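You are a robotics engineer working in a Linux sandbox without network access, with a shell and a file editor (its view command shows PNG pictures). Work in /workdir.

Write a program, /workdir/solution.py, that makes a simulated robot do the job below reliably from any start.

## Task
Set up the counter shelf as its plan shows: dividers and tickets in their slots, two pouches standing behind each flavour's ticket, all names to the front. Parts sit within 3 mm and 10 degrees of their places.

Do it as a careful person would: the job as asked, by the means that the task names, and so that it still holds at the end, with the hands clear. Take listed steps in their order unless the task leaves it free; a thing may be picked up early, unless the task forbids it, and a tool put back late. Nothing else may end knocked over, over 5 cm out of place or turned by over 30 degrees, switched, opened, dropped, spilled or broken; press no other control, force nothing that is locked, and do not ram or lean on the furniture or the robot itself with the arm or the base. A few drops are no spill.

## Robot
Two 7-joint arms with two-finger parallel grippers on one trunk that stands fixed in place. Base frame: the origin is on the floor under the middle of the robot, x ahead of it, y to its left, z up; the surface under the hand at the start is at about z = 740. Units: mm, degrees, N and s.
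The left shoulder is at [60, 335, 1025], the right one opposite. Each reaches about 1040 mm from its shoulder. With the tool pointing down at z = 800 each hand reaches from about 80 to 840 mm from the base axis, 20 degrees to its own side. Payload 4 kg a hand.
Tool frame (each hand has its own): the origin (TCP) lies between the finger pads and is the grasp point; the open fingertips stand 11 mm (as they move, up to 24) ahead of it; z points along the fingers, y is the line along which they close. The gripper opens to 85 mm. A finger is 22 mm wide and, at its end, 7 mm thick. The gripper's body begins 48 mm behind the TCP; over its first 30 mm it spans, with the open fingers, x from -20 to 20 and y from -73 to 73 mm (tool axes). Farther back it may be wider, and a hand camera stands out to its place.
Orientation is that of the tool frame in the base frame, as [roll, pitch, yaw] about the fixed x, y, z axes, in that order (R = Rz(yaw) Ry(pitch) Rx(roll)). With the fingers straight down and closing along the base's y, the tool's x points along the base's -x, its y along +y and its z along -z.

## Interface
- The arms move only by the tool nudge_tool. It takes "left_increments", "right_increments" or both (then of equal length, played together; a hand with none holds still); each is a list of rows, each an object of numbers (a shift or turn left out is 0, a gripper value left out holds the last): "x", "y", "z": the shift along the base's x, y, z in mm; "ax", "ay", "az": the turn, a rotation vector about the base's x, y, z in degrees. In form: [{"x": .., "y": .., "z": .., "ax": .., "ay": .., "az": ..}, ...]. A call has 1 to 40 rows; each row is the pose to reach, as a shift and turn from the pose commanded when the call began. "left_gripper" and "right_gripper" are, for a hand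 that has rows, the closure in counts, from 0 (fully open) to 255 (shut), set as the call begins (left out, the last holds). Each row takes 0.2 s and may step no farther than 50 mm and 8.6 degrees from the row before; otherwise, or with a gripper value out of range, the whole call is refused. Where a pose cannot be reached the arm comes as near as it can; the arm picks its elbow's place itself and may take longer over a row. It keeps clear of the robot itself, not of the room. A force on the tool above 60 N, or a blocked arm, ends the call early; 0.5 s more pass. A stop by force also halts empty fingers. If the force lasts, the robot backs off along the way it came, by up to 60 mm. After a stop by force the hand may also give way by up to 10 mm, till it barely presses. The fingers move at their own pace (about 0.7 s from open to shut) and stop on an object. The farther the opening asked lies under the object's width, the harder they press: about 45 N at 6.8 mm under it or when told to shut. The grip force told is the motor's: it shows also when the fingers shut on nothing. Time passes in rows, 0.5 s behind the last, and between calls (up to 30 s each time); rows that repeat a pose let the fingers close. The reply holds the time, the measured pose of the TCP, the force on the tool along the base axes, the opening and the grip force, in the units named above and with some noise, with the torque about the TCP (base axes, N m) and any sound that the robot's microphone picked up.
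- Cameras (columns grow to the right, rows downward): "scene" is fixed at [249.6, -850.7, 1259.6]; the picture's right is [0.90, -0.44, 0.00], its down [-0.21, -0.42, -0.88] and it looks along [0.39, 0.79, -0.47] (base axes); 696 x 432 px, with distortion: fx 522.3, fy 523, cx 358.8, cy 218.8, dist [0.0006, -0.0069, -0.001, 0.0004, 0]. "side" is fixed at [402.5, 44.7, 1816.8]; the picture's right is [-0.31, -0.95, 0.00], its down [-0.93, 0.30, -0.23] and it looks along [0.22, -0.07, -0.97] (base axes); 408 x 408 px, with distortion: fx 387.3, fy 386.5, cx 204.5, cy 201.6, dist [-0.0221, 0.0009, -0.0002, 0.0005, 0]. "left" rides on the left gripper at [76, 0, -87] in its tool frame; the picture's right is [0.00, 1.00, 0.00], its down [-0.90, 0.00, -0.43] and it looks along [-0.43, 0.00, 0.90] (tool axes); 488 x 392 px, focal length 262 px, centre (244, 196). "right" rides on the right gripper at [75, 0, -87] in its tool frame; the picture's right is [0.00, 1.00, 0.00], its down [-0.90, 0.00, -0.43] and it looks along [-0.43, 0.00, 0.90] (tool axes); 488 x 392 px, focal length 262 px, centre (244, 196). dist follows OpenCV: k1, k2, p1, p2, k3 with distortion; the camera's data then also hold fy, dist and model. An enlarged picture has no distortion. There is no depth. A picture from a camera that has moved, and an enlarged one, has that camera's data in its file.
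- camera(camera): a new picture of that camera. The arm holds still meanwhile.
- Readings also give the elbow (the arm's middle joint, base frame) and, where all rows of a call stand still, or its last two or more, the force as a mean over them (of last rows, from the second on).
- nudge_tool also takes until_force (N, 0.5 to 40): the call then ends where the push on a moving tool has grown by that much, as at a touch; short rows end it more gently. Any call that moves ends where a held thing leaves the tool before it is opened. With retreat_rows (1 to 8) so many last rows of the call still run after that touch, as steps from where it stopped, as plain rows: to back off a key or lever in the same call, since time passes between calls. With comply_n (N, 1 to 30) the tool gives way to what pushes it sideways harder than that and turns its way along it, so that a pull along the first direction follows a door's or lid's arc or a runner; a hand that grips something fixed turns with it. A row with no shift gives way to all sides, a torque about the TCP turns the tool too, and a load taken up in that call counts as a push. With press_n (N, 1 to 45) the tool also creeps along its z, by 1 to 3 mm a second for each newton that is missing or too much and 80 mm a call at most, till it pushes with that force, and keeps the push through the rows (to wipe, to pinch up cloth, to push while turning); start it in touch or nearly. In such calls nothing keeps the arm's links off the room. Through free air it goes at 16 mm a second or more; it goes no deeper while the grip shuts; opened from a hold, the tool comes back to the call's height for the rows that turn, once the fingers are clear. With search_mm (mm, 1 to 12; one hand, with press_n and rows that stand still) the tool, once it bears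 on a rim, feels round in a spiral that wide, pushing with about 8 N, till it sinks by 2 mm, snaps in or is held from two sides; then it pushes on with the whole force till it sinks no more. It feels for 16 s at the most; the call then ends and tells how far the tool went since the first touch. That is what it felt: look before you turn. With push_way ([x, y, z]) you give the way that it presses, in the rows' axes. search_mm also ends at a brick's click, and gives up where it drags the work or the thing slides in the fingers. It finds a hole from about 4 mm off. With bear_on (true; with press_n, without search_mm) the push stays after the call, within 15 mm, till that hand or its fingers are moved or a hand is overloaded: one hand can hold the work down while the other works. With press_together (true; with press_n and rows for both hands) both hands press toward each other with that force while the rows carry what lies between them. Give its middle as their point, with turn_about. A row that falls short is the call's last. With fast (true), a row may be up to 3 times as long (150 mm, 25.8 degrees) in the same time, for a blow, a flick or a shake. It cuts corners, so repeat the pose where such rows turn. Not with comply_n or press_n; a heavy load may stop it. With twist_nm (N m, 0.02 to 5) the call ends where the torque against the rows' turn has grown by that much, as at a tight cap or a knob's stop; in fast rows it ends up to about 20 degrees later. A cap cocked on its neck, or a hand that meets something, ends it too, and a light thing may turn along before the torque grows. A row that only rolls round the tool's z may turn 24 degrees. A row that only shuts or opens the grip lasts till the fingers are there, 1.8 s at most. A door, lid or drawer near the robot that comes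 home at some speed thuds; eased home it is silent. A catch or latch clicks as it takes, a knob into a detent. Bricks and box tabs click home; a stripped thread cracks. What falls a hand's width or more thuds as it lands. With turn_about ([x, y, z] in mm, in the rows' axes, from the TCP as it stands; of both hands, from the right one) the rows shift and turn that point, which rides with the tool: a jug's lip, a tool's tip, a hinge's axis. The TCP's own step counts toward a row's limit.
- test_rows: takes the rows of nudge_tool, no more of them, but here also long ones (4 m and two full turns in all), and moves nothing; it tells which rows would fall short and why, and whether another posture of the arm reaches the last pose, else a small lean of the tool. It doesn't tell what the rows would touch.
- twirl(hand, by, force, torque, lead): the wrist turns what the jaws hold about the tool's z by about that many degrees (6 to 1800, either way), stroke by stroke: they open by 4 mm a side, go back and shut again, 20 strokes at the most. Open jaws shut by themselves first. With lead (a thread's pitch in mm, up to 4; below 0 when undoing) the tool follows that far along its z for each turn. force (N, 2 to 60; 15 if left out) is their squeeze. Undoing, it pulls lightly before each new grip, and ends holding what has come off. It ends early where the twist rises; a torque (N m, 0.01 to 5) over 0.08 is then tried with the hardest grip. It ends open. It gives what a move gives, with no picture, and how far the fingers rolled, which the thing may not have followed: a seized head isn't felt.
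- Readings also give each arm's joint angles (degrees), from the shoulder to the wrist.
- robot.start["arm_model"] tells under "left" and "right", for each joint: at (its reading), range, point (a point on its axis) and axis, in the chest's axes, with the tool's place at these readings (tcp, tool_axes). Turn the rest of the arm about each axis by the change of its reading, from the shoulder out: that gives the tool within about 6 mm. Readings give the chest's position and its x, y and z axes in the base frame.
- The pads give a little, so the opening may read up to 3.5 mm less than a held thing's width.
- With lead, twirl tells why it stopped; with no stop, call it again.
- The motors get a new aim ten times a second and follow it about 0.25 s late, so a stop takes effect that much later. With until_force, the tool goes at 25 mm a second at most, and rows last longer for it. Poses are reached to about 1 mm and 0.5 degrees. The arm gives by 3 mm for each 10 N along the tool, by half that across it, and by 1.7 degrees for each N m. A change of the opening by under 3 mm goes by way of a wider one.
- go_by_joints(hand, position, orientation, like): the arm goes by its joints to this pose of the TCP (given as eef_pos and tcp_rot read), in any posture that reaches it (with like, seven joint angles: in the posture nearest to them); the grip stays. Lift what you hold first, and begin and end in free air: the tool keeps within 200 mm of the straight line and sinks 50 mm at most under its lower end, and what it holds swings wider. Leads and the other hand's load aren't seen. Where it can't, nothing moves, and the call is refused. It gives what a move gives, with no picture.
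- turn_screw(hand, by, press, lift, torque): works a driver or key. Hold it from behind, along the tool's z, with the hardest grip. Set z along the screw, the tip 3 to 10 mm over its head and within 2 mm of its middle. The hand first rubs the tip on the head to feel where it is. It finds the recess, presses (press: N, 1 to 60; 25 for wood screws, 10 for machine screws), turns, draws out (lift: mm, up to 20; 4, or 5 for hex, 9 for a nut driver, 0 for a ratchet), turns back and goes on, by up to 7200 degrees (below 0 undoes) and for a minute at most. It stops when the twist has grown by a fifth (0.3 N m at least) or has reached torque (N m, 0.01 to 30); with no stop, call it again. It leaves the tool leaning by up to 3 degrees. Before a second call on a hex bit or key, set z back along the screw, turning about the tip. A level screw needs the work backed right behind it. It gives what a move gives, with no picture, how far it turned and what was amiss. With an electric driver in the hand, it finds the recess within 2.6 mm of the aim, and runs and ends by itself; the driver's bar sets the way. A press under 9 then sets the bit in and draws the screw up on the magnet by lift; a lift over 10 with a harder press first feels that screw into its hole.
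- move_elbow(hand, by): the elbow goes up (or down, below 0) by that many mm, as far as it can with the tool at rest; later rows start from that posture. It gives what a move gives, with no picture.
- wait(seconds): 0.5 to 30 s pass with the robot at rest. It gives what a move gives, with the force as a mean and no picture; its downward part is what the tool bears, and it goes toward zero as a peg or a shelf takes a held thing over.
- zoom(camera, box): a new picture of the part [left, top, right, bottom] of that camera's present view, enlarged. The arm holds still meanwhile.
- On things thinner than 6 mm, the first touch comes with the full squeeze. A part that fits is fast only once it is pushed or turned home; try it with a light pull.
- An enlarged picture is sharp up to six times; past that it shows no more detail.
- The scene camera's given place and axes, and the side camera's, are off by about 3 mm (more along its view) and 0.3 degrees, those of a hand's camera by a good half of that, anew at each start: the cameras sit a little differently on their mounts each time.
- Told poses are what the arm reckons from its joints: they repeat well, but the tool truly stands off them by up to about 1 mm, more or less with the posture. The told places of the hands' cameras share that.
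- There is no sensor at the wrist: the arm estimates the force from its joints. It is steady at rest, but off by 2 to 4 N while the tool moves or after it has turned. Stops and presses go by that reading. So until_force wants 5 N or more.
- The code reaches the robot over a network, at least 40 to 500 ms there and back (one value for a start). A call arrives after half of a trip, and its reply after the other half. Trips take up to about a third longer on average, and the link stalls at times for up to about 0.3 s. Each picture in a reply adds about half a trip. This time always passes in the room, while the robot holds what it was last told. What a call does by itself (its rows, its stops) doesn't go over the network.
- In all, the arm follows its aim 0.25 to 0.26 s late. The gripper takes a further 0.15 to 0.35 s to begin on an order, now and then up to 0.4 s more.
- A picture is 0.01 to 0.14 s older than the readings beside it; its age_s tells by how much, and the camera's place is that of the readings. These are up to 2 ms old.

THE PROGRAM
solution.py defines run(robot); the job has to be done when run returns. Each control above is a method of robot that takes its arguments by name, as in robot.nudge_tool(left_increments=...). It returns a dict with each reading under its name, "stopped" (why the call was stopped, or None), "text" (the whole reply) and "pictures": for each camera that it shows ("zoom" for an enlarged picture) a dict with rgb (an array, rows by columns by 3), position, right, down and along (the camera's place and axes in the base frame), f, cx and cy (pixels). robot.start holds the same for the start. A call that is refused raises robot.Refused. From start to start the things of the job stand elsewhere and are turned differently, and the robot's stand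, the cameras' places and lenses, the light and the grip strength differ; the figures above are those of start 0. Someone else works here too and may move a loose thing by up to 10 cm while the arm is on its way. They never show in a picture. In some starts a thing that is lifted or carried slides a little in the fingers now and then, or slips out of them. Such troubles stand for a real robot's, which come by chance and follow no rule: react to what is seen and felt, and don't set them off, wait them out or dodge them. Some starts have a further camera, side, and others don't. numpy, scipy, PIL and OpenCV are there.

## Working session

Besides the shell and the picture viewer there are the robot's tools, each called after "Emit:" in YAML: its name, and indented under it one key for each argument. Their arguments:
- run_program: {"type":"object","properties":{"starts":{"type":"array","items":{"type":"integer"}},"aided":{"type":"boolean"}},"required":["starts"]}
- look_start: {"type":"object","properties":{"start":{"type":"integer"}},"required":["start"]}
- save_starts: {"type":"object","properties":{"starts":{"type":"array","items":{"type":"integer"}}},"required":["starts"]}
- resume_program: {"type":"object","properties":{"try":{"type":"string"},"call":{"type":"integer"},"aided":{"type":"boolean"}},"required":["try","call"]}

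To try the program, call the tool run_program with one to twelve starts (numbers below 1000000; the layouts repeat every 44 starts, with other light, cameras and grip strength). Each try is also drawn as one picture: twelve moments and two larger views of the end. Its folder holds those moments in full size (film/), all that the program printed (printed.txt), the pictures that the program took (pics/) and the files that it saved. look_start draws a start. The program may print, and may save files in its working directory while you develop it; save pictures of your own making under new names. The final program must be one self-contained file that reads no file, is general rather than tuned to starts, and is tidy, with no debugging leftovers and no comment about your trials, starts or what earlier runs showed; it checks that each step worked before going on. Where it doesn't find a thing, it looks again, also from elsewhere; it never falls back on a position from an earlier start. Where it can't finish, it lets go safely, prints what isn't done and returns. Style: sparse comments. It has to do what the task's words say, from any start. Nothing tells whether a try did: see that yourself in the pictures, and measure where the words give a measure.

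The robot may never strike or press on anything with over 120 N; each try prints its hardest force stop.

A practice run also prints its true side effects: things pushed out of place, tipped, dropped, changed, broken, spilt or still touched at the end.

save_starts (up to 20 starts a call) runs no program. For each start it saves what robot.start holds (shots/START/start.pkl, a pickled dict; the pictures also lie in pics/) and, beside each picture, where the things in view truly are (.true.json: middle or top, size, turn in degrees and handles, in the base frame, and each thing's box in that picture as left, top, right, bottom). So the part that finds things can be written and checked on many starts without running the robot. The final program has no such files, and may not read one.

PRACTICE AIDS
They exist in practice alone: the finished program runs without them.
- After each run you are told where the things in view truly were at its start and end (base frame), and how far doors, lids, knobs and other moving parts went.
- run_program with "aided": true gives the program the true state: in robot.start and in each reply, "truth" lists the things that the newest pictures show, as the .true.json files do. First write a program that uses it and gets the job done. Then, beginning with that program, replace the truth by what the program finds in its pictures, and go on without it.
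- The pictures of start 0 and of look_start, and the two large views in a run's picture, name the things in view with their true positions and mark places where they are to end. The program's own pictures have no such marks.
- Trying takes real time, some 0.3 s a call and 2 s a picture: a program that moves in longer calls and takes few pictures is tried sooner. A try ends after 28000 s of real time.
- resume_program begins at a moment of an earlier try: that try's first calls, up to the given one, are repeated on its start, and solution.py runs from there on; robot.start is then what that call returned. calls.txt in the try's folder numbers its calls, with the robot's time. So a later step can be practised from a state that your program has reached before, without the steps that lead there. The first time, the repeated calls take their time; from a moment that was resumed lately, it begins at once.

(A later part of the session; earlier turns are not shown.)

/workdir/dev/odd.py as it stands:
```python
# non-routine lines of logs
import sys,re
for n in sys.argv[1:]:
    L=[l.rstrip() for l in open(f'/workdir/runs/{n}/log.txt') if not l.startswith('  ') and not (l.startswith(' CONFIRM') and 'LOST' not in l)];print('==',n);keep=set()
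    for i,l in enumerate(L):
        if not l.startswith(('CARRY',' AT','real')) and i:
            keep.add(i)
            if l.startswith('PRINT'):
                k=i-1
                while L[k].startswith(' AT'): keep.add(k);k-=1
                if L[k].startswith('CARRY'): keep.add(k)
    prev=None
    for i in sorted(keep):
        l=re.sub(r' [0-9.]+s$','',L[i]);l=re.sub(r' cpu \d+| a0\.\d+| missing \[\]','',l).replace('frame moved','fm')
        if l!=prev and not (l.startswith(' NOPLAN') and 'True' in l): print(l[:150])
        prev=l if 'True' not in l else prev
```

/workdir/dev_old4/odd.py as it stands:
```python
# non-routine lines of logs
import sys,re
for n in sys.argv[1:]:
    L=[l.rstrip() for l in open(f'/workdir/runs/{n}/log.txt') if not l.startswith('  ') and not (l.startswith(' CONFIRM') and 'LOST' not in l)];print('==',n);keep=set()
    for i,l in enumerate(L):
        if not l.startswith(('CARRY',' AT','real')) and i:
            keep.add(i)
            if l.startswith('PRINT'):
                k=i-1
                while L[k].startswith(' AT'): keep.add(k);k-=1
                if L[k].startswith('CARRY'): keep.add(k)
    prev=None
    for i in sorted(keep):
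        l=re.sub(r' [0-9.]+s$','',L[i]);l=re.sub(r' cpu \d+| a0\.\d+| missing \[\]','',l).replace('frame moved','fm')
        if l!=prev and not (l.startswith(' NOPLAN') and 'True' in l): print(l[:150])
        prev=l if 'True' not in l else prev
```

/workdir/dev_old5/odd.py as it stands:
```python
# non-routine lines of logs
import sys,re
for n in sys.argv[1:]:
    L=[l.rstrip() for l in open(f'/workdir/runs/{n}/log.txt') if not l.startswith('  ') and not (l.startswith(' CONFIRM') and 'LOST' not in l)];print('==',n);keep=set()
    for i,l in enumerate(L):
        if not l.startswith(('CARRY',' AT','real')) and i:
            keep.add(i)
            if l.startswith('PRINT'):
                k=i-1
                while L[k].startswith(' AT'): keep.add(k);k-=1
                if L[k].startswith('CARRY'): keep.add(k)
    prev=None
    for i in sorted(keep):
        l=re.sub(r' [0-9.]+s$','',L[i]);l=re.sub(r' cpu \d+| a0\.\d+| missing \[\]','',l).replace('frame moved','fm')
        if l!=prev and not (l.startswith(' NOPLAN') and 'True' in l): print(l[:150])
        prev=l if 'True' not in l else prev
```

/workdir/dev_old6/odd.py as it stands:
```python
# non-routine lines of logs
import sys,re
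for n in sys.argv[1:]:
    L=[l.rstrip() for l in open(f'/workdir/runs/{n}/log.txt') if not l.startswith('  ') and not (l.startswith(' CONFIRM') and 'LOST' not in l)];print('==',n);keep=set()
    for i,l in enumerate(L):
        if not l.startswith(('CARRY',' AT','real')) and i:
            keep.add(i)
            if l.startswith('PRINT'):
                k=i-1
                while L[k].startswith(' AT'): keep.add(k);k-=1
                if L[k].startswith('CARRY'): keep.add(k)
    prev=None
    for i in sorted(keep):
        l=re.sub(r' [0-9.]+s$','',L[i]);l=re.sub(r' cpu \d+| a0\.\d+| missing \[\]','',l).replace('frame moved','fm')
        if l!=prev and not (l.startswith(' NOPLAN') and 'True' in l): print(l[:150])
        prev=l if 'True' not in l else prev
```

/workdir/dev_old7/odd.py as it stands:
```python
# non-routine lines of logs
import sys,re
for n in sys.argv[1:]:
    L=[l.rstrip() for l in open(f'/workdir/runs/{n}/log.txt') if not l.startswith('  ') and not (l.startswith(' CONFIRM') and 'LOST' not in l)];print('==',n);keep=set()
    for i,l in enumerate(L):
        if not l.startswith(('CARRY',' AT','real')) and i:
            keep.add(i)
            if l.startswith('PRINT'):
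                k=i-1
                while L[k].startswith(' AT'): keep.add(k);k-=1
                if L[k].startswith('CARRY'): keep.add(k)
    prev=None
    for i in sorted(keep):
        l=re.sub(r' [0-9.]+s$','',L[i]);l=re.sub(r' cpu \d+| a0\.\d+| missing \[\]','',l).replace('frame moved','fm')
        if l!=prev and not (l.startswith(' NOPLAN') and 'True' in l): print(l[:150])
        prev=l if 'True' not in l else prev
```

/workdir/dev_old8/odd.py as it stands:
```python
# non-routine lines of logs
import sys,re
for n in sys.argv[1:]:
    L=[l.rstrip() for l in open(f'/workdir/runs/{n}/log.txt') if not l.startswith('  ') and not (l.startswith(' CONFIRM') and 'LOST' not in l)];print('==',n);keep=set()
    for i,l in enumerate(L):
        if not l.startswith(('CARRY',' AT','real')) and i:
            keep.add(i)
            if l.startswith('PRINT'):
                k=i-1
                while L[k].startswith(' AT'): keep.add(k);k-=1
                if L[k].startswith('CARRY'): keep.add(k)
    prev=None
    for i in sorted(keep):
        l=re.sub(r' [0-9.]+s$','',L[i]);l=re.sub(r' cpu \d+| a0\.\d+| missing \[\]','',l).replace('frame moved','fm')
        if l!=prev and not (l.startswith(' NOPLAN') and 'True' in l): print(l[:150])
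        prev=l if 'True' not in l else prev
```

```bash
cd /workdir/dev && python3 odd.py 020_start27 020_start31 020_start24 020_start51 2>&1 | cut -c1-220 | head -150
```

```text
== 020_start27
CARRY ratlami ticket l w3 [0 0 -100] to [-45 -56 32] $0.7
 AT 78 [-114.2 -176.2 26] ERR [0.8 -0.2 0] y-90 t0/0 e0.98 c0.80 o0.0
PRINT left hand: row 8: the held thing left the tool
 FIND 84+24 ratlami ticket [-88.2 -162.8 17.5] up [14 97 -21] ERR [0.8 0.2 0.5] y-57 t79/102 e0.92 c0.99 a3.56 o0.2
SURVEY 82-108 t460 fm 0.5
REFUSED go_by_joints it found no way there; nothing moved
PRINT left hand: row 20: the held thing left the tool
 FIND 114+24 ratlami ticket [54.5 -136 17.2] up [-17 98 -14] ERR [0.5 0 0.2] y-51 t97/98 e0.91 c0.93 a3.67 o0.2
SURVEY 112-138 t599 fm 0.4
REFUSED go_by_joints it found no way there; nothing moved
CARRY aloo pouch l w64 [0 97 -26] to [167 -339 52] $7.6
 AT 258 [-380.1 -119.9 15.8] up [-3 -99 -13] ERR [1.9 -0.9 0.8] y-86 t98/98 e0.83 c0.60 o0.2
PRINT the aloo pouch has slipped out
 FIND 264+24 aloo pouch [-34.1 -250.3 11.8] up [0 -99 -14] ERR [-0.1 0.7 0.8] y156 t98/98 e0.80 c0.55 a2.22 o0.1
SURVEY 262-288 t1334 fm 0.6
SURVEY 372-386 t1765 fm 1.3
VERDICT worst 2.2 OK
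== 020_start31
REFUSED go_by_joints it found no way there; nothing moved
CARRY ratlami pouch r w64 [0 -97 -26] to [-179 -348 52] $8.5
 AT 210 [266.5 -115.8 16.7] up [1 99 -14] ERR [0.5 0.2 1.7] y86 t98/98 e0.80 c0.79 o0.1
PRINT the ratlami pouch has slipped out
 FIND 216+24 ratlami pouch [-240.6 -379.8 12.4] up [0 -99 -14] ERR [0.4 1.2 2.4] y78 t99/98 e0.62 c0.48 o0.1
SURVEY 214-240 t1144 fm 0.5
CARRY ratlami pouch r w65 [0 87 -50] to [-45 -20 66] $5.0
 AT 252 [-88.6 -288.1 12.3] up [3 -99 -17] ERR [-1.6 -0.1 2.3] y-150 t99/100 e0.84 c0.49 o0.2
PRINT the ratlami pouch needs another grasp
SURVEY 256-270 t1283 fm 0.2
SURVEY 342-356 t1659 fm 0.4
VERDICT worst 2.1 OK
== 020_start24
CARRY divider l w3 [0 0 -100] to [-90 9 32] $0.7
 AT 30 [13.4 -152.8 26] ERR [-0.6 0.2 0] y-89 t0/0 e0.89 c0.28 o0.0
PRINT left hand: row 1: the held thing left the tool
 FIND 36+24 divider [13.7 -152.9 26] ERR [0.7 0.1 0] y-89 t0/0 e0.87 c0.64 a2.52 o0.0
SURVEY 34-60 t247 fm 0.5
CARRY divider l w3 [0 0 -100] to [-90 9 32] $0.7
 AT 60 [-22.7 -153.6 26] ERR [-0.7 0.4 0] y-89 t0/0 e0.92 c0.51 o0.0
PRINT left hand: row 11: the held thing left the tool
 FIND 66+24 divider [-44.8 -52.7 27.3] up [0 100 -6] ERR [-0.8 0.3 0.3] y177 t90/93 e0.85 c0.62 a4.79 o0.2
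SURVEY 64-90 t370 fm 0.5
CARRY gathiya ticket r w3 [0 0 -100] to [45 -56 32] $0.7
 AT 174 [128.3 -126.2 26] ERR [0.3 -0.2 0] y-89 t0/0 e0.98 c0.79 o0.0
PRINT right hand: row 7: the held thing left the tool
 FIND 180+24 gathiya ticket [128.6 -125.9 26] ERR [0.6 0.1 0] y-88 t0/0 e0.89 c0.67 a1.53 o0.0
SURVEY 178-204 t919 fm 0.8
CARRY aloo pouch l w64 [0 94 -34] to [168 -346 52] $6.7
 AT 300 [-381.8 -118.6 15.8] up [0 -99 -14] ERR [0.2 0.4 0.8] y-86 t98/98 e0.63 c0.36 o0.1
PRINT left hand: row 8: the held thing left the tool
 FIND 308+24 aloo pouch [171.2 -346 52.2] ERR [0.2 0 0.2] y101 t0/0 e0.63 c0.07 o0.1
SURVEY 306-332 t1514 fm 0.5
SURVEY 428-442 t2015 fm 0.2
VERDICT worst 1.6 OK
== 020_start51
CARRY divider r w3 [17 0 -98] to [0 9 32] $0.9
 AT 42 [-23.9 -155.6 26] ERR [0.1 0.4 0] y-93 t0/0 e0.98 c0.90 o0.0
PRINT right hand: row 8: the held thing left the tool
 FIND 48+24 divider [-27.1 -155.8 26] up [0 -19 98] ERR [-0.1 0.2 0] y-93 t12/11 e0.95 c0.84 a2.59 o0.1
SURVEY 46-72 t290 fm 0.4
CARRY aloo ticket l w3 [17 0 -98] to [-135 -56 32] $0.9
 AT 96 [126.3 -186.7 26] ERR [0.3 0.3 0] y-93 t0/0 e0.95 c0.75 o0.0
PRINT left hand: row 6: the held thing left the tool
 FIND 102+24 aloo ticket [125.6 -186.9 26] ERR [0.6 0.1 0] y-93 t0/0 e0.93 c0.51 a1.30 o0.0
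SURVEY 100-126 t528 fm 0.2
CARRY pudina ticket r w3 [0 0 -100] to [135 -56 32] $0.7
 AT 162 [-102.1 -128 26] ERR [-0.1 0 0] y-93 t0/0 e0.76 c0.38 o0.0
PRINT right hand: row 7: the held thing left the tool
 FIND 168+24 pudina ticket [-107.4 -123.9 26] up [0 -22 98] ERR [-0.4 0.1 0] y-93 t14/12 e0.90 c0.39 a1.93 o0.1
SURVEY 166-192 t846 fm 0.2
CARRY ratlami pouch r w64 [0 -94 -34] to [-184 -348 52] $8.1
 AT 300 [286.1 -127.9 16.6] up [-1 99 -15] ERR [1.1 -0.9 1.6] y91 t98/99 e0.74 c0.75 o0.2
PRINT the ratlami pouch has slipped out
 FIND 306+24 ratlami pouch [-291.1 -308.7 12.4] up [0 -99 -14] ERR [-0.1 1.3 2.4] y62 t99/98 e0.67 c0.51 a1.31 o0.1
SURVEY 304-330 t1545 fm 0.2
SURVEY 402-416 t1970 fm 0.6
VERDICT worst 1.4 OK
```

```bash
cd /workdir/dev && cat mk.sh && wc -l p*.py d_log.py && ls /workdir
```

```text
#!/bin/sh
cd /workdir/dev && python3 build.py ../solution.py p1_geom.py p2_shapes.py p3_vision.py p4_arm.py p5_counter.py p6_job.py "$@" && wc -l ../solution.py
   149 p1_geom.py
   394 p2_shapes.py
   308 p3_vision.py
   242 p4_arm.py
   338 p5_counter.py
   500 p6_job.py
   137 d_log.py
  2068 total
dev
dev_old1
dev_old2
dev_old3
dev_old4
dev_old5
dev_old6
dev_old7
dev_old8
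pics
runs
shots
solution.py
start0
tmp
```

```bash
cd /workdir/dev && cat p1_geom.py p2_shapes.py | cut -c1-200
```

```text
"""Sets up the counter shelf as its plan shows: dividers, then tickets, then pouches.

Poses are 4x4 matrices, in mm. A thing's own axes are x to the right as seen from its front,
y to its back and z up, from the middle of its foot.
"""
import copy
import functools
import itertools
from collections import namedtuple
from contextlib import suppress

import cv2
import numpy as np
from numpy.linalg import inv, norm
from scipy.optimize import linear_sum_assignment
from scipy.spatial.distance import cdist
from scipy.spatial.transform import Rotation


# ---------------------------------------------------------------- geometry

def shift(x=0.0, y=0.0, z=0.0):
    pose = np.eye(4)
    pose[:3, 3] = x, y, z
    return pose


def turn(axes, degrees):
    pose = np.eye(4)
    pose[:3, :3] = Rotation.from_euler(axes, degrees, degrees=True).as_matrix()
    return pose


def motion(steps):
    """Poses from shifts and rotation vectors (..., 6)."""
    steps = np.asarray(steps, float)
    poses = np.tile(np.eye(4), steps.shape[:-1] + (1, 1))
    poses[..., :3, :3] = Rotation.from_rotvec(steps[..., 3:], degrees=True).as_matrix()
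    poses[..., :3, 3] = steps[..., :3]
    return poses


def placed(pose, point):
    pose = pose.copy()
    pose[..., :3, 3] = point
    return pose


def apply(pose, points):
    return np.asarray(points, float) @ pose[:3, :3].T + pose[:3, 3]


def unit(vectors):
    return vectors / np.maximum(norm(vectors, axis=-1, keepdims=True), 1e-9)


def dot(a, b):
    return (a * b).sum(-1)


def angle(a, b):
    return np.degrees(np.arccos(np.clip(dot(unit(a), unit(b)), -1, 1)))


def step_between(a, b):
    """Shift and rotation vector that take pose a to pose b."""
    spin = Rotation.from_matrix(b[:3, :3] @ a[:3, :3].T).as_rotvec(degrees=True)
    return np.r_[b[:3, 3] - a[:3, 3], spin]


def near(a, b, mm, degrees):
    step = step_between(a, b)
    return norm(step[:3]) <= mm and norm(step[3:]) <= degrees


UP = np.array([0.0, 0.0, 1.0])
CUBE = np.array(list(itertools.product((-1.0, 1.0), repeat=3)))


class Boxes:
    """Oriented boxes, for clearances and lines of sight."""

    def __init__(self, poses=(), halves=()):
        self.poses = np.reshape(poses, (-1, 4, 4))
        self.halves = np.reshape(halves, (-1, 3))

    @classmethod
    def spanning(cls, *spans):
        """From rows x0, x1, y0, y1, z0, z1."""
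        spans = np.reshape(spans, (-1, 3, 2))
        return cls([shift(*span.mean(1)) for span in spans], np.ptp(spans, axis=2) / 2)

    def __add__(self, other):
        return Boxes(np.r_[self.poses, other.poses], np.r_[self.halves, other.halves])

    def at(self, pose):
        return Boxes(pose @ self.poses, self.halves)

    def grown(self, mm):
        return Boxes(self.poses, self.halves + mm)

    def corners(self):
        local = CUBE * self.halves[:, None]
        return local @ self.poses[:, :3, :3].transpose(0, 2, 1) + self.poses[:, None, :3, 3]

    def extents(self):
        return dot(np.abs(self.poses[:, :3, :3]), self.halves[:, None])

    def gap(self, other, most=30.0):
        """Least clearance to the other boxes, by separating axes; below 0 they overlap."""
        offsets = other.poses[None, :, :3, 3] - self.poses[:, None, :3, 3]
        apart = (np.abs(offsets) - self.extents()[:, None] - other.extents()).max(2)
        i, j = np.nonzero(apart < most)
        if not len(i):
            return most
        a = self.poses[i, :3, :3].transpose(0, 2, 1)
        b = other.poses[j, :3, :3].transpose(0, 2, 1)
        crossed = np.cross(a[:, :, None], b[:, None]).reshape(-1, 9, 3) + 1e-6
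        axes = np.concatenate([a, b, unit(crossed)], 1)
        gaps = np.abs(dot(axes, offsets[i, j][:, None]))
        for sides, halves in ((a, self.halves[i]), (b, other.halves[j])):
            gaps -= dot(np.abs(axes @ sides.transpose(0, 2, 1)), halves[:, None])
        return min(most, gaps.max(1).min())

    def hit(self, origin, rays):
        """The multiple of each ray at which it first enters a box."""
        first = np.full(len(rays), np.inf)
        ways = unit(rays)
        for pose, half in zip(self.poses, self.halves):
            offset = pose[:3, 3] - origin
            beside = offset @ offset - half @ half
            close = np.nonzero(ways @ offset > (np.sqrt(beside) if beside > 0 else -np.inf))[0]
            if len(close):
                scale = 1 / (rays[close] @ pose[:3, :3] + 1e-12)
                middle, spread = offset @ pose[:3, :3] * scale, half * np.abs(scale)
                enter, leave = (middle - spread).max(1), (middle + spread).min(1)
                met = (enter < leave) & (enter > 0)
                first[close[met]] = np.minimum(first[close[met]], enter[met])
        return first


def bar(start, end, half_x, half_y):
    """A box round the line between two points."""
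    start, end = np.asarray(start, float), np.asarray(end, float)
    z = unit(end - start)
    y = unit(np.cross(z, [1, 0, 0]))
    pose = shift(*(start + end) / 2)
    pose[:3, :3] = np.c_[np.cross(y, z), y, z]
    return Boxes([pose], [half_x, half_y, norm(end - start) / 2 + half_y])


# ---------------------------------------------------------------- models of the things

Design = namedtuple('Design', 'ticket band front back disc fullness lean twist')
FLAVOURS = {
    'aloo sev': Design('blue', 'blue', 'beige', 'beige', 'yellow', 1.05, 1.0, -0.9),
    'ratlami sev': Design('orange', 'orange', 'sky', 'sky', 'gold', 1.13, -1.2, 0.8),
    'gathiya': Design('pink', 'pink', 'sage', 'sage', 'gold', 1.1, 1.5, -2.7),
    'pudina mix': Design('soot', 'black', 'brown', 'beige', 'green', 0.88, 0.0, -0.9),
}

# Mean and spread of log brightness, redness and yellowness, in pictures balanced on the table.
COLOURS = {
#COLOURS
}
GROUNDS = ('wood', 'slate', 'steel', 'walnut')
# The share of each lighting and its change of tint; shade takes on the colour of the ground.
LIGHTINGS = ((1, 0, 0, 0), (0.12, -0.45, -0.06, -0.05), (0.3, -0.5, 0, 0),
             (0.25, -0.25, 0.055, 0.05), (0.25, -0.4, 0.11, 0.1))
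INK = {name: index for index, name in enumerate(COLOURS)}

ROW_X = (-135, -45, 45, 135)
DIVIDER_X = (-90, 0, 90)
DIVIDER_Y, TICKET_Y = 9.0, -56.0
BACK_CELL_Y, FRONT_CELL_Y = 28.0, -20.0
TABLE_Z, SHELF_Z = 740.0, 14.0
POUCH_HEIGHT = 104.5
FRAME_WALLS = ((-183, 183, 61, 64, 2.5, 74.5), (-183, -180, -45, 63.5, 2.5, 47.7), (180, 183, -45, 63.5, 2.5, 47.7))

Grasp = namedtuple('Grasp', 'tool width opening cost shallow')
Outline = namedtuple('Outline', 'points tangents normals beyond inks shading')
Skin = namedtuple('Skin', 'points normals areas inks')


def fingertip(width):
    """How far the fingertips stand ahead of the TCP at an opening."""
    return np.sqrt(57 ** 2 - (width / 2 - 6) ** 2) - 32.7


@functools.cache
def hand_boxes(width, margin=0):
    half, tip = width / 2, fingertip(width)
    crank = (0, 56 + 0.3 * half - 0.0037 * half ** 2, -62 - 0.6 * half)
    finger = Boxes.spanning((-11, 11, 0, 7, -38, 0), (-8, 8, 7, 13.5, -38, -6),
                            (-15, 15, 0, 13, -47, -34), (-13, 13, 13, 31, -52, -39))
    finger = (finger.at(shift(0, half, tip)) + bar((0, half + 7, tip - 46), (0, 13, -73), 19, 6)
              + bar((0, half + 25, tip - 46), crank, 14, 6) + bar(crank, (0, 31, -80), 6, 6))
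    body = Boxes.spanning((-38, 38, -17, 17, -90, -52), (-20, 20, -42, 42, -95, -62),
                          (-39, 39, -39, 39, -250, -90), (-57, -32, -22, 22, -122, -74),
                          (60, 100, -17, 17, -117, -74), (35, 80, -48, 48, -170, -130),
                          (-48, 48, -48, 48, -355, -250))
    return finger + finger.at(turn('z', 180)) + body.grown(margin)


def pad_edges():
    """Points on the edges of the open finger pads, in the tool's frame, and the ways to their lighter sides."""
    edges = (((11, 44.15, -24), (11, 44.15, 6), (0, 1, 0), 20),
             ((11, 49.3, -24), (11, 49.3, -3), (0, -1, 0), 20),
             ((11, 45, -26.25), (11, 48.5, -26.25), (0, 0, 1), 8),
             ((-7, 42.6, 11.05), (7, 42.6, 11.05), (0, 0, 1.5), 20),
             ((-10.75, 42.6, -19), (-10.75, 42.6, 4), (-1.5, 0, 0), 20))
    pad = np.array([(point, way) for a, b, way, count in edges for point in np.linspace(a, b, count)])
    return np.r_[pad, pad * (1, -1, 1)].transpose(1, 0, 2)


def grasps_at(tips, closing, approach, width, opening, cost, shallow=False):
    """Both grasps that end with the fingertips either side of a point; a shallow one feels for the floor."""
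    found = []
    for y in (np.array(closing, float), -np.array(closing, float)):
        tool = shift(*(tips - fingertip(width) * approach))
        tool[:3, :3] = np.c_[np.cross(y, approach), y, approach]
        found.append(Grasp(tool, width, opening, cost, shallow))
    return found


def slanted(axis, degrees):
    return -turn(axis, degrees)[:3, 2]


def loft(rings):
    """The faces of a solid, from its counter-clockwise sections, lowest first."""
    rings = np.asarray(rings, float)
    faces = [rings[0][::-1], rings[-1]]
    for low, high in zip(rings, rings[1:]):
        faces += [np.array([low[k - 1], low[k], high[k], high[k - 1]]) for k in range(len(low))]
    return faces


def block(x0, x1, y0, y1, z0, z1):
    return loft([[(x0, y0, z), (x1, y0, z), (x1, y1, z), (x0, y1, z)] for z in (z0, z1)])


def area_vector(face):
    return np.cross(face, np.roll(face, -1, 0)).sum(0) / 2


def spaced(length, spacing):
    count = max(1, round(length / spacing))
    return (np.arange(count) + 0.5) / count


class Shape:
    """What is known of a kind of thing: its boxes, outline, coloured skin and grasps."""
    spacing, hollow, slots, flips = 3.0, False, (), ()
    twins = stances = (np.eye(4),)

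    def __init__(self, spans, solids=None, prints=()):
        self.boxes = Boxes.spanning(*spans)
        corners = self.boxes.corners().reshape(-1, 3)
        self.middle = (corners.min(0) + corners.max(0)) / 2
        solids = solids or [block(*span) for span in spans]
        self.vertices = np.unique(np.vstack([face for solid in solids for face in solid]), axis=0)
        self.outline = self.sample_edges(solids, prints)
        self.skin = self.sample_faces([face for solid in solids for face in solid])

    def ink(self, point, normal):
        raise NotImplementedError

    def oriented(self, pose, views, cover):
        return pose

    def lowest(self, poses):
        return (poses[..., 2, :3] @ self.vertices.T).min(-1) + poses[..., 2, 3]

    def resting(self, pose, floor=TABLE_Z):
        return shift(z=floor - self.lowest(pose)) @ pose

    def distance(self, a, b):
        """How far any corner lies apart in two poses."""
        return min(norm(apply(a, self.vertices) - apply(b @ twin, self.vertices), axis=1).max()
                   for twin in self.twins)

    def sample_edges(self, solids, prints):
        edges = [(a, b, normal, -normal) for a, b, normal in prints]
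        for solid in solids:
            sides = {(tuple(a), tuple(b)): unit(area_vector(face))
                     for face in solid for a, b in zip(np.roll(face, 1, 0), face)}
            edges += [(np.array(a), np.array(b), sides[a, b], sides[b, a]) for a, b in sides]
        rows = []
        for a, b, normal, beyond in edges:
            tangent = unit(b - a)
            inward = np.cross(normal, tangent)
            for point in a + np.outer(spaced(norm(b - a), self.spacing), b - a):
                rows.append((point, tangent, normal, beyond, INK[self.ink(point + inward, normal)], 0))
        return Outline(*map(np.array, zip(*rows)))

    def sample_faces(self, faces):
        rows = []
        for face in faces:
            for k in range(len(face) // 2 - 1):
                a, b, c, d = quad = face[[k, k + 1, -k - 2, -k - 1]]
                area = area_vector(quad)
                cells = list(itertools.product(spaced(norm(b - a), 2 * self.spacing),
                                               spaced(norm(c - b), 2 * self.spacing)))
                for u, v in cells if norm(area) > len(cells) * self.spacing ** 2 / 2 else ():
                    point = (a + u * (b - a)) * (1 - v) + (d + u * (c - d)) * v
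                    rows.append((point, unit(area), norm(area) / len(cells),
                                 INK[self.ink(point, unit(area))]))
        return Skin(*map(np.array, zip(*rows)))


class Fixture(Shape):
    spacing, hollow = 5.0, True

    def __init__(self, colour, spans, solids=None):
        self.colour = colour
        super().__init__(spans, solids)
        self.vertices = self.boxes.corners()[0]

    def ink(self, point, normal):
        return self.colour


def frame_shape():
    spans = list(FRAME_WALLS)
    for x in ROW_X:
        spans.append((x - 34, x + 34, TICKET_Y - 5.5, TICKET_Y + 5.5, SHELF_Z, 25.8))
        spans += [(x - 34, x + 34, y - 1.9, y + 1.9, SHELF_Z, 21.5) for y in (-44, 4, 52)]
    for x in DIVIDER_X:
        spans += [(x - 5.3, x + 5.3, *ends, SHELF_Z, 27.8) for ends in ((-46, -26.8), (43.3, 61))]
    frame = Fixture('slate', [(-183, 183, -64, 64, 0, SHELF_Z), *spans],
                    [block(*span) for span in [(-182.1, 182.1, -63.8, 63, 2.5, 13.4), *spans]])
    tops = frame.outline.normals[:, 2] > 0.5
    frame.outline.beyond[tops], frame.outline.shading[:] = -UP, np.where(tops, 1, -1)
    return frame


def tray_shape():
    spans = [(-110, 110, -125, 125, 0, 4)]
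    spans += [(x - 2.5, x + 2.5, -120, 120, 4, 10) for x in (-107, 107)]
    spans += [(-105, 105, y - 2.5, y + 2.5, 4, 10) for y in (-122, 122)]
    rings = [[(-x, -y, z), (x, -y, z), (x, y, z), (-x, y, z)]
             for x, y, z in ((106, 121, 0), (110, 125, 10))]
    return Fixture('steel', spans, [loft(rings)])


def rack_shape():
    spans = [(-160, 160, -55, 55, 0, 8)]
    spans += [(x - 5, x + 5, -30, 30, 8, 16) for x in (-36, 0, 36)]
    spans += [(x - 22, x + 22, y - 5, y + 5, 8, 16) for x in (-115, 115) for y in (-24, 24)]
    return Fixture('walnut', spans, [block(*spans[0])])


class Plate(Shape):
    """A divider or a ticket; slots are its places in the rack."""
    spacing, leeway, seating_depth, seating_force = 2.0, 2.7, 3, 10
    press_points = ((0, 0, 18), (-18, 0, 18), (18, 0, 18))
    ON_EDGE = [turn('y', roll) for roll in (0, 90, 180, 270)]
    flips = [shift(z=18) @ turn('yz', angles) @ shift(z=-18)
             for angles in itertools.product((0, 180), repeat=2)]
    stances = [turn('x', 90), turn('x', -90), *ON_EDGE]
    footings = [(stances[0], 1.5), (stances[1], 1.5), (ON_EDGE[0], 4), (ON_EDGE[2], 4)]

    def __init__(self, length, prints=()):
        super().__init__([(-length / 2, length / 2, -1.5, 1.5, 0, 36)], prints=prints)
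        self.grasps = []
        for x in (0, length / 2 - 14, 14 - length / 2):
            for lean in range(-170, 181, 10):
                approach = slanted('y', lean)
                tips = (x, 0, 18) - approach * (1 + 8 * abs(approach[0] * approach[2]))
                if x * approach[0] <= 1 and (x or abs(approach[0]) < 0.8):
                    self.grasps += grasps_at(tips, (0, 1, 0), approach, 3, 20,
                                             1.5 * bool(x) + min((lean / 25) ** 2, 2.5))
            for lean, side in itertools.product((0, 20, 35, 50, 60, 70), (1, -1)):
                if x or not lean:
                    self.grasps += self.spans((x, 0, 18), (0, 0, 1), 36, side, lean * np.sign(x) * side)
            for lean, side, slope in itertools.product((35, 50, 65), (1, -1), (-16, 16)) if x else ():
                sloping = shift(z=18) @ turn('x', slope) @ shift(0, 3.8 * side, -18)
                self.grasps += [span._replace(tool=sloping @ span.tool, cost=span.cost + 4) for span in
                                self.spans((x, 0, 18), (0, 0, 1), 36, side, lean * np.sign(x) * side)]
            for approach in (UP, -UP):
                self.grasps += grasps_at((x, 0, 18) - 13 * approach, (0, 1, 0), approach, 3, 11, 5 + bool(x))

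    @staticmethod
    def spans(point, closing, width, side, lean):
        """Grasps by two edges, for a plate that lies on the given side."""
        approach = motion(np.r_[0, 0, 0, lean * np.array(closing)])[:3, 1] * side
        tips = np.add(point, (0, side * (0.9 - 11 * np.sin(np.radians(abs(lean)))), 0))
        return [grasp for slack, cost in ((14, 2), (6, 4))
                for grasp in grasps_at(tips, closing, approach, width, width + slack, cost, shallow=True)]


class Divider(Plate):
    twins = Plate.flips
    slots = [shift(x, 0, 8) @ turn('z', 90) for x in (-36, 0, 36)]

    def __init__(self):
        super().__init__(102)

    def ink(self, point, normal):
        return 'white'


class Ticket(Plate):
    slots = [shift(x, y, 8) for x in (-115, 115) for y in (-24, 24)]
    PLAIN, LABEL, NAME = (np.array(list(itertools.product(xs, [-1.5], zs))) for xs, zs in (
        ((-25, -23, -21, 21, 23, 25), (15, 17, 19)), (range(-10, 11, 2), (15, 17, 19)),
        (range(-16, 17, 2), (27, 28, 29, 30))))

    def __init__(self, colour):
        self.colour = colour
        label = np.array([(-15, -1.5, 11), (15, -1.5, 11), (15, -1.5, 22.5), (-15, -1.5, 22.5)])
        super().__init__(60, [(a, b, np.array([0, -1.0, 0])) for a, b in zip(np.roll(label, 1, 0), label)])
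        self.skin.areas[(self.skin.normals[:, 1] < -0.5) & (abs(self.skin.points[:, 2] - 28) < 4)] = 0
        self.skin.areas[self.skin.inks == INK['yellow']] *= 2
        for lean, side in itertools.product(range(-70, 71, 14), (1, -1)):
            self.grasps += self.spans((0, 0, 18 - lean / 7), (1, 0, 0), 60, side, lean * side)

    def ink(self, point, normal):
        on_label = normal[1] < -0.5 and abs(point[0]) < 15 and 11 < point[2] < 22.5
        return 'yellow' if on_label else self.colour

    def print_shown(self, pose, view, cover):
        """Above 0 where the view shows the price label and the name as this pose has them."""
        patches = [apply(pose, patch) for patch in (self.PLAIN, self.LABEL, self.NAME)]
        plain, label, name = (patch[view.sees(patch, cover)] for patch in patches)
        frontal = -unit(view.eye - pose[:3, 3]) @ pose[:3, 1]
        score = 0.0
        for patch, mixture in ((label, (0, 1, -1)), (name, (0, 1, 0))):
            if min(len(plain), len(patch)) > 7 and frontal > 0.2:
                ground, ink = (np.log(view.colours(points) + 12).mean(0) @ mixture
                               for points in (plain, patch))
                score += frontal * np.clip(ink - ground - 0.17, -0.2, 0.2)
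        return score

    def oriented(self, pose, views, cover):
        """Of the four poses with this outline, the one that its print bears out."""
        scores = [sum(self.print_shown(pose @ flip, view, cover) for view in views) for flip in self.flips]
        return pose @ self.flips[np.argmax(scores)] if max(scores) > scores[0] + 0.06 else pose


class Pouch(Shape):
    leeway, seating_depth, seating_force = 1.9, 1.5, 7
    press_points = ((0, 0, 38), (0, 0, 22), (0, 0, 55))
    stances = (np.eye(4), turn('x', 98), turn('x', -98))
    footings = [(stance, 1.5) for stance in stances]
    LEVELS = (0, 15, 32, 50, 66, 80, 92, POUCH_HEIGHT)
    HALF_WIDTHS = (28.3, 27.7, 28, 29.2, 30.8, 32.4, 33.7, 34)
    HALF_DEPTHS = (13.8, 14, 13.5, 11.5, 8.5, 4.5, 0.6, 0.3)

    def __init__(self, design):
        self.design = design
        rings = []
        for z, half in zip(self.LEVELS, self.HALF_WIDTHS):
            xs = np.array([-half, -19.5, 0, 19.5, half])
            rings.append([self.surface(x * -side, z, side) for side in (-1, 1) for x in xs])
        across = np.array([-27, -19.5, 0, 19.5, 27])
        around = np.linspace(0, 2 * np.pi, 25)
        lines = [(1, [(-x, 80.5) for x in across]), (-1, [(x, 70) for x in across]),
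                 (-1, [(x, 58) for x in across]),
                 (-1, np.c_[23 * np.cos(around), 34 + 21 * np.sin(around)])]
        prints = []
        for side, line in lines:
            points = [self.surface(x, z, side) for x, z in line]
            prints += [(a, b, unit(np.array([(a[0] + b[0]) / 100, side, 0.1])))
                       for a, b in zip(points, points[1:])]
        super().__init__([(-30, 30, -14, 14, 0, 45), (-31.5, 31.5, -11.5, 11.5, 45, 66),
                          (-33, 33, -7.5, 7.5, 66, 84), (-34, 34, -2.5, 2.5, 84, POUCH_HEIGHT)],
                         [loft(rings)], prints)
        self.grasps = []
        for lean in range(-50, 51, 10):
            approach = slanted('y', lean)
            self.grasps += grasps_at((0, 0, 96) + 5 * approach, (0, 1, 0), approach, 6, 30, 6)
        for lean in range(-80, 81, 5):
            approach = slanted('x', lean)
            height, depth, width = (np.interp(abs(lean), (30, 70), ends)
                                    for ends in ((85, 52), (9, 3), (68, 64.4)))
            self.grasps += grasps_at((0, 0, height) + depth * approach, (1, 0, 0), approach,
                                     width, width + 11, (lean / 60) ** 2)
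        for lean, (height, width) in itertools.product(range(-140, 141, 20), ((22, 58), (45, 61), (72, 66))):
            approach = slanted('x', lean)
            if (POUCH_HEIGHT * (abs(lean) < 90) - height) * -approach[2] < 45:
                self.grasps += grasps_at((0, 0, height) + 4 * approach, (1, 0, 0), approach,
                                         width, width + 7, 4)

    def surface(self, x, z, side):
        half = np.interp(z, self.LEVELS, self.HALF_WIDTHS)
        shoulder = np.interp(z, (0, 40), (0.93, 0.7))
        depth = np.interp(z, self.LEVELS, self.HALF_DEPTHS) * np.interp(z, (0, 45), (1, self.design.fullness))
        bulge = max(0.3, depth * np.interp(abs(x), (0, 19.5, half), (1, shoulder, 0)))
        warp = (self.design.lean + self.design.twist * x / 34) * (z / POUCH_HEIGHT) ** 3
        return np.array([x, side * bulge + warp, z])

    def ink(self, point, normal):
        x, _, z = point
        if normal[1] > 0:
            return self.design.band if z > 80.5 else self.design.back
        if np.hypot(x / 23, (z - 34) / 21) < 1:
            return self.design.disc
        if 58 < z < 70:
            return self.design.back
        return self.design.band if z > 49 else self.design.front


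class Thing:
    def __init__(self, name, shape, pose=None):
        self.name, self.shape, self.pose = name, shape, pose
        self.former, self.refuted = [], []
        self.hemmed_in, self.touch_ups, self.searches, self.drags = False, 0, 0, 0

    def forget(self, refuted=False):
        if self.pose is not None:
            self.refuted += [self.pose] * refuted
            self.former, self.pose = [self.pose], None

    def boxes(self):
        return self.shape.boxes.at(self.pose)

    def middle(self):
        return apply(self.pose, self.shape.middle)

    def fills(self, place):
        middle, leeway = shift(*self.shape.middle), min(self.shape.leeway + 0.3 * self.touch_ups, 3)
        return (self.shape is place.shape and self.pose is not None and
                any(near(self.pose @ twin @ middle, place.pose @ middle, leeway, 7) for twin in self.shape.twins))

    def outline(self, axes):
        pose = inv(axes) @ self.pose
        points, *ways, inks, shading = self.shape.outline
        return Outline(apply(pose, points), *(way @ pose[:3, :3].T for way in ways), inks, shading)

    def presses(self):
        """Ways to set the shut fingertips on its top, as grasps of no width."""
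        back, found = inv(self.pose), []
        for point, cost in zip(apply(shift(z=200) @ self.pose, self.shape.press_points), (0, 2, 2)):
            top = point - UP * self.boxes().hit(point, -UP[None])
            for lean, yaw in itertools.product((0, 20, 35), (-45, 0, 45, 90)):
                axes = back @ turn('zy', (yaw, -lean))
                found += grasps_at(apply(back, top + UP * lean / 7), axes[:3, 1], -axes[:3, 2], 0, 0, cost + lean / 15)
        return found

    def surroundings(self, mm):
        return self.boxes().grown(mm).corners().reshape(-1, 3)
```

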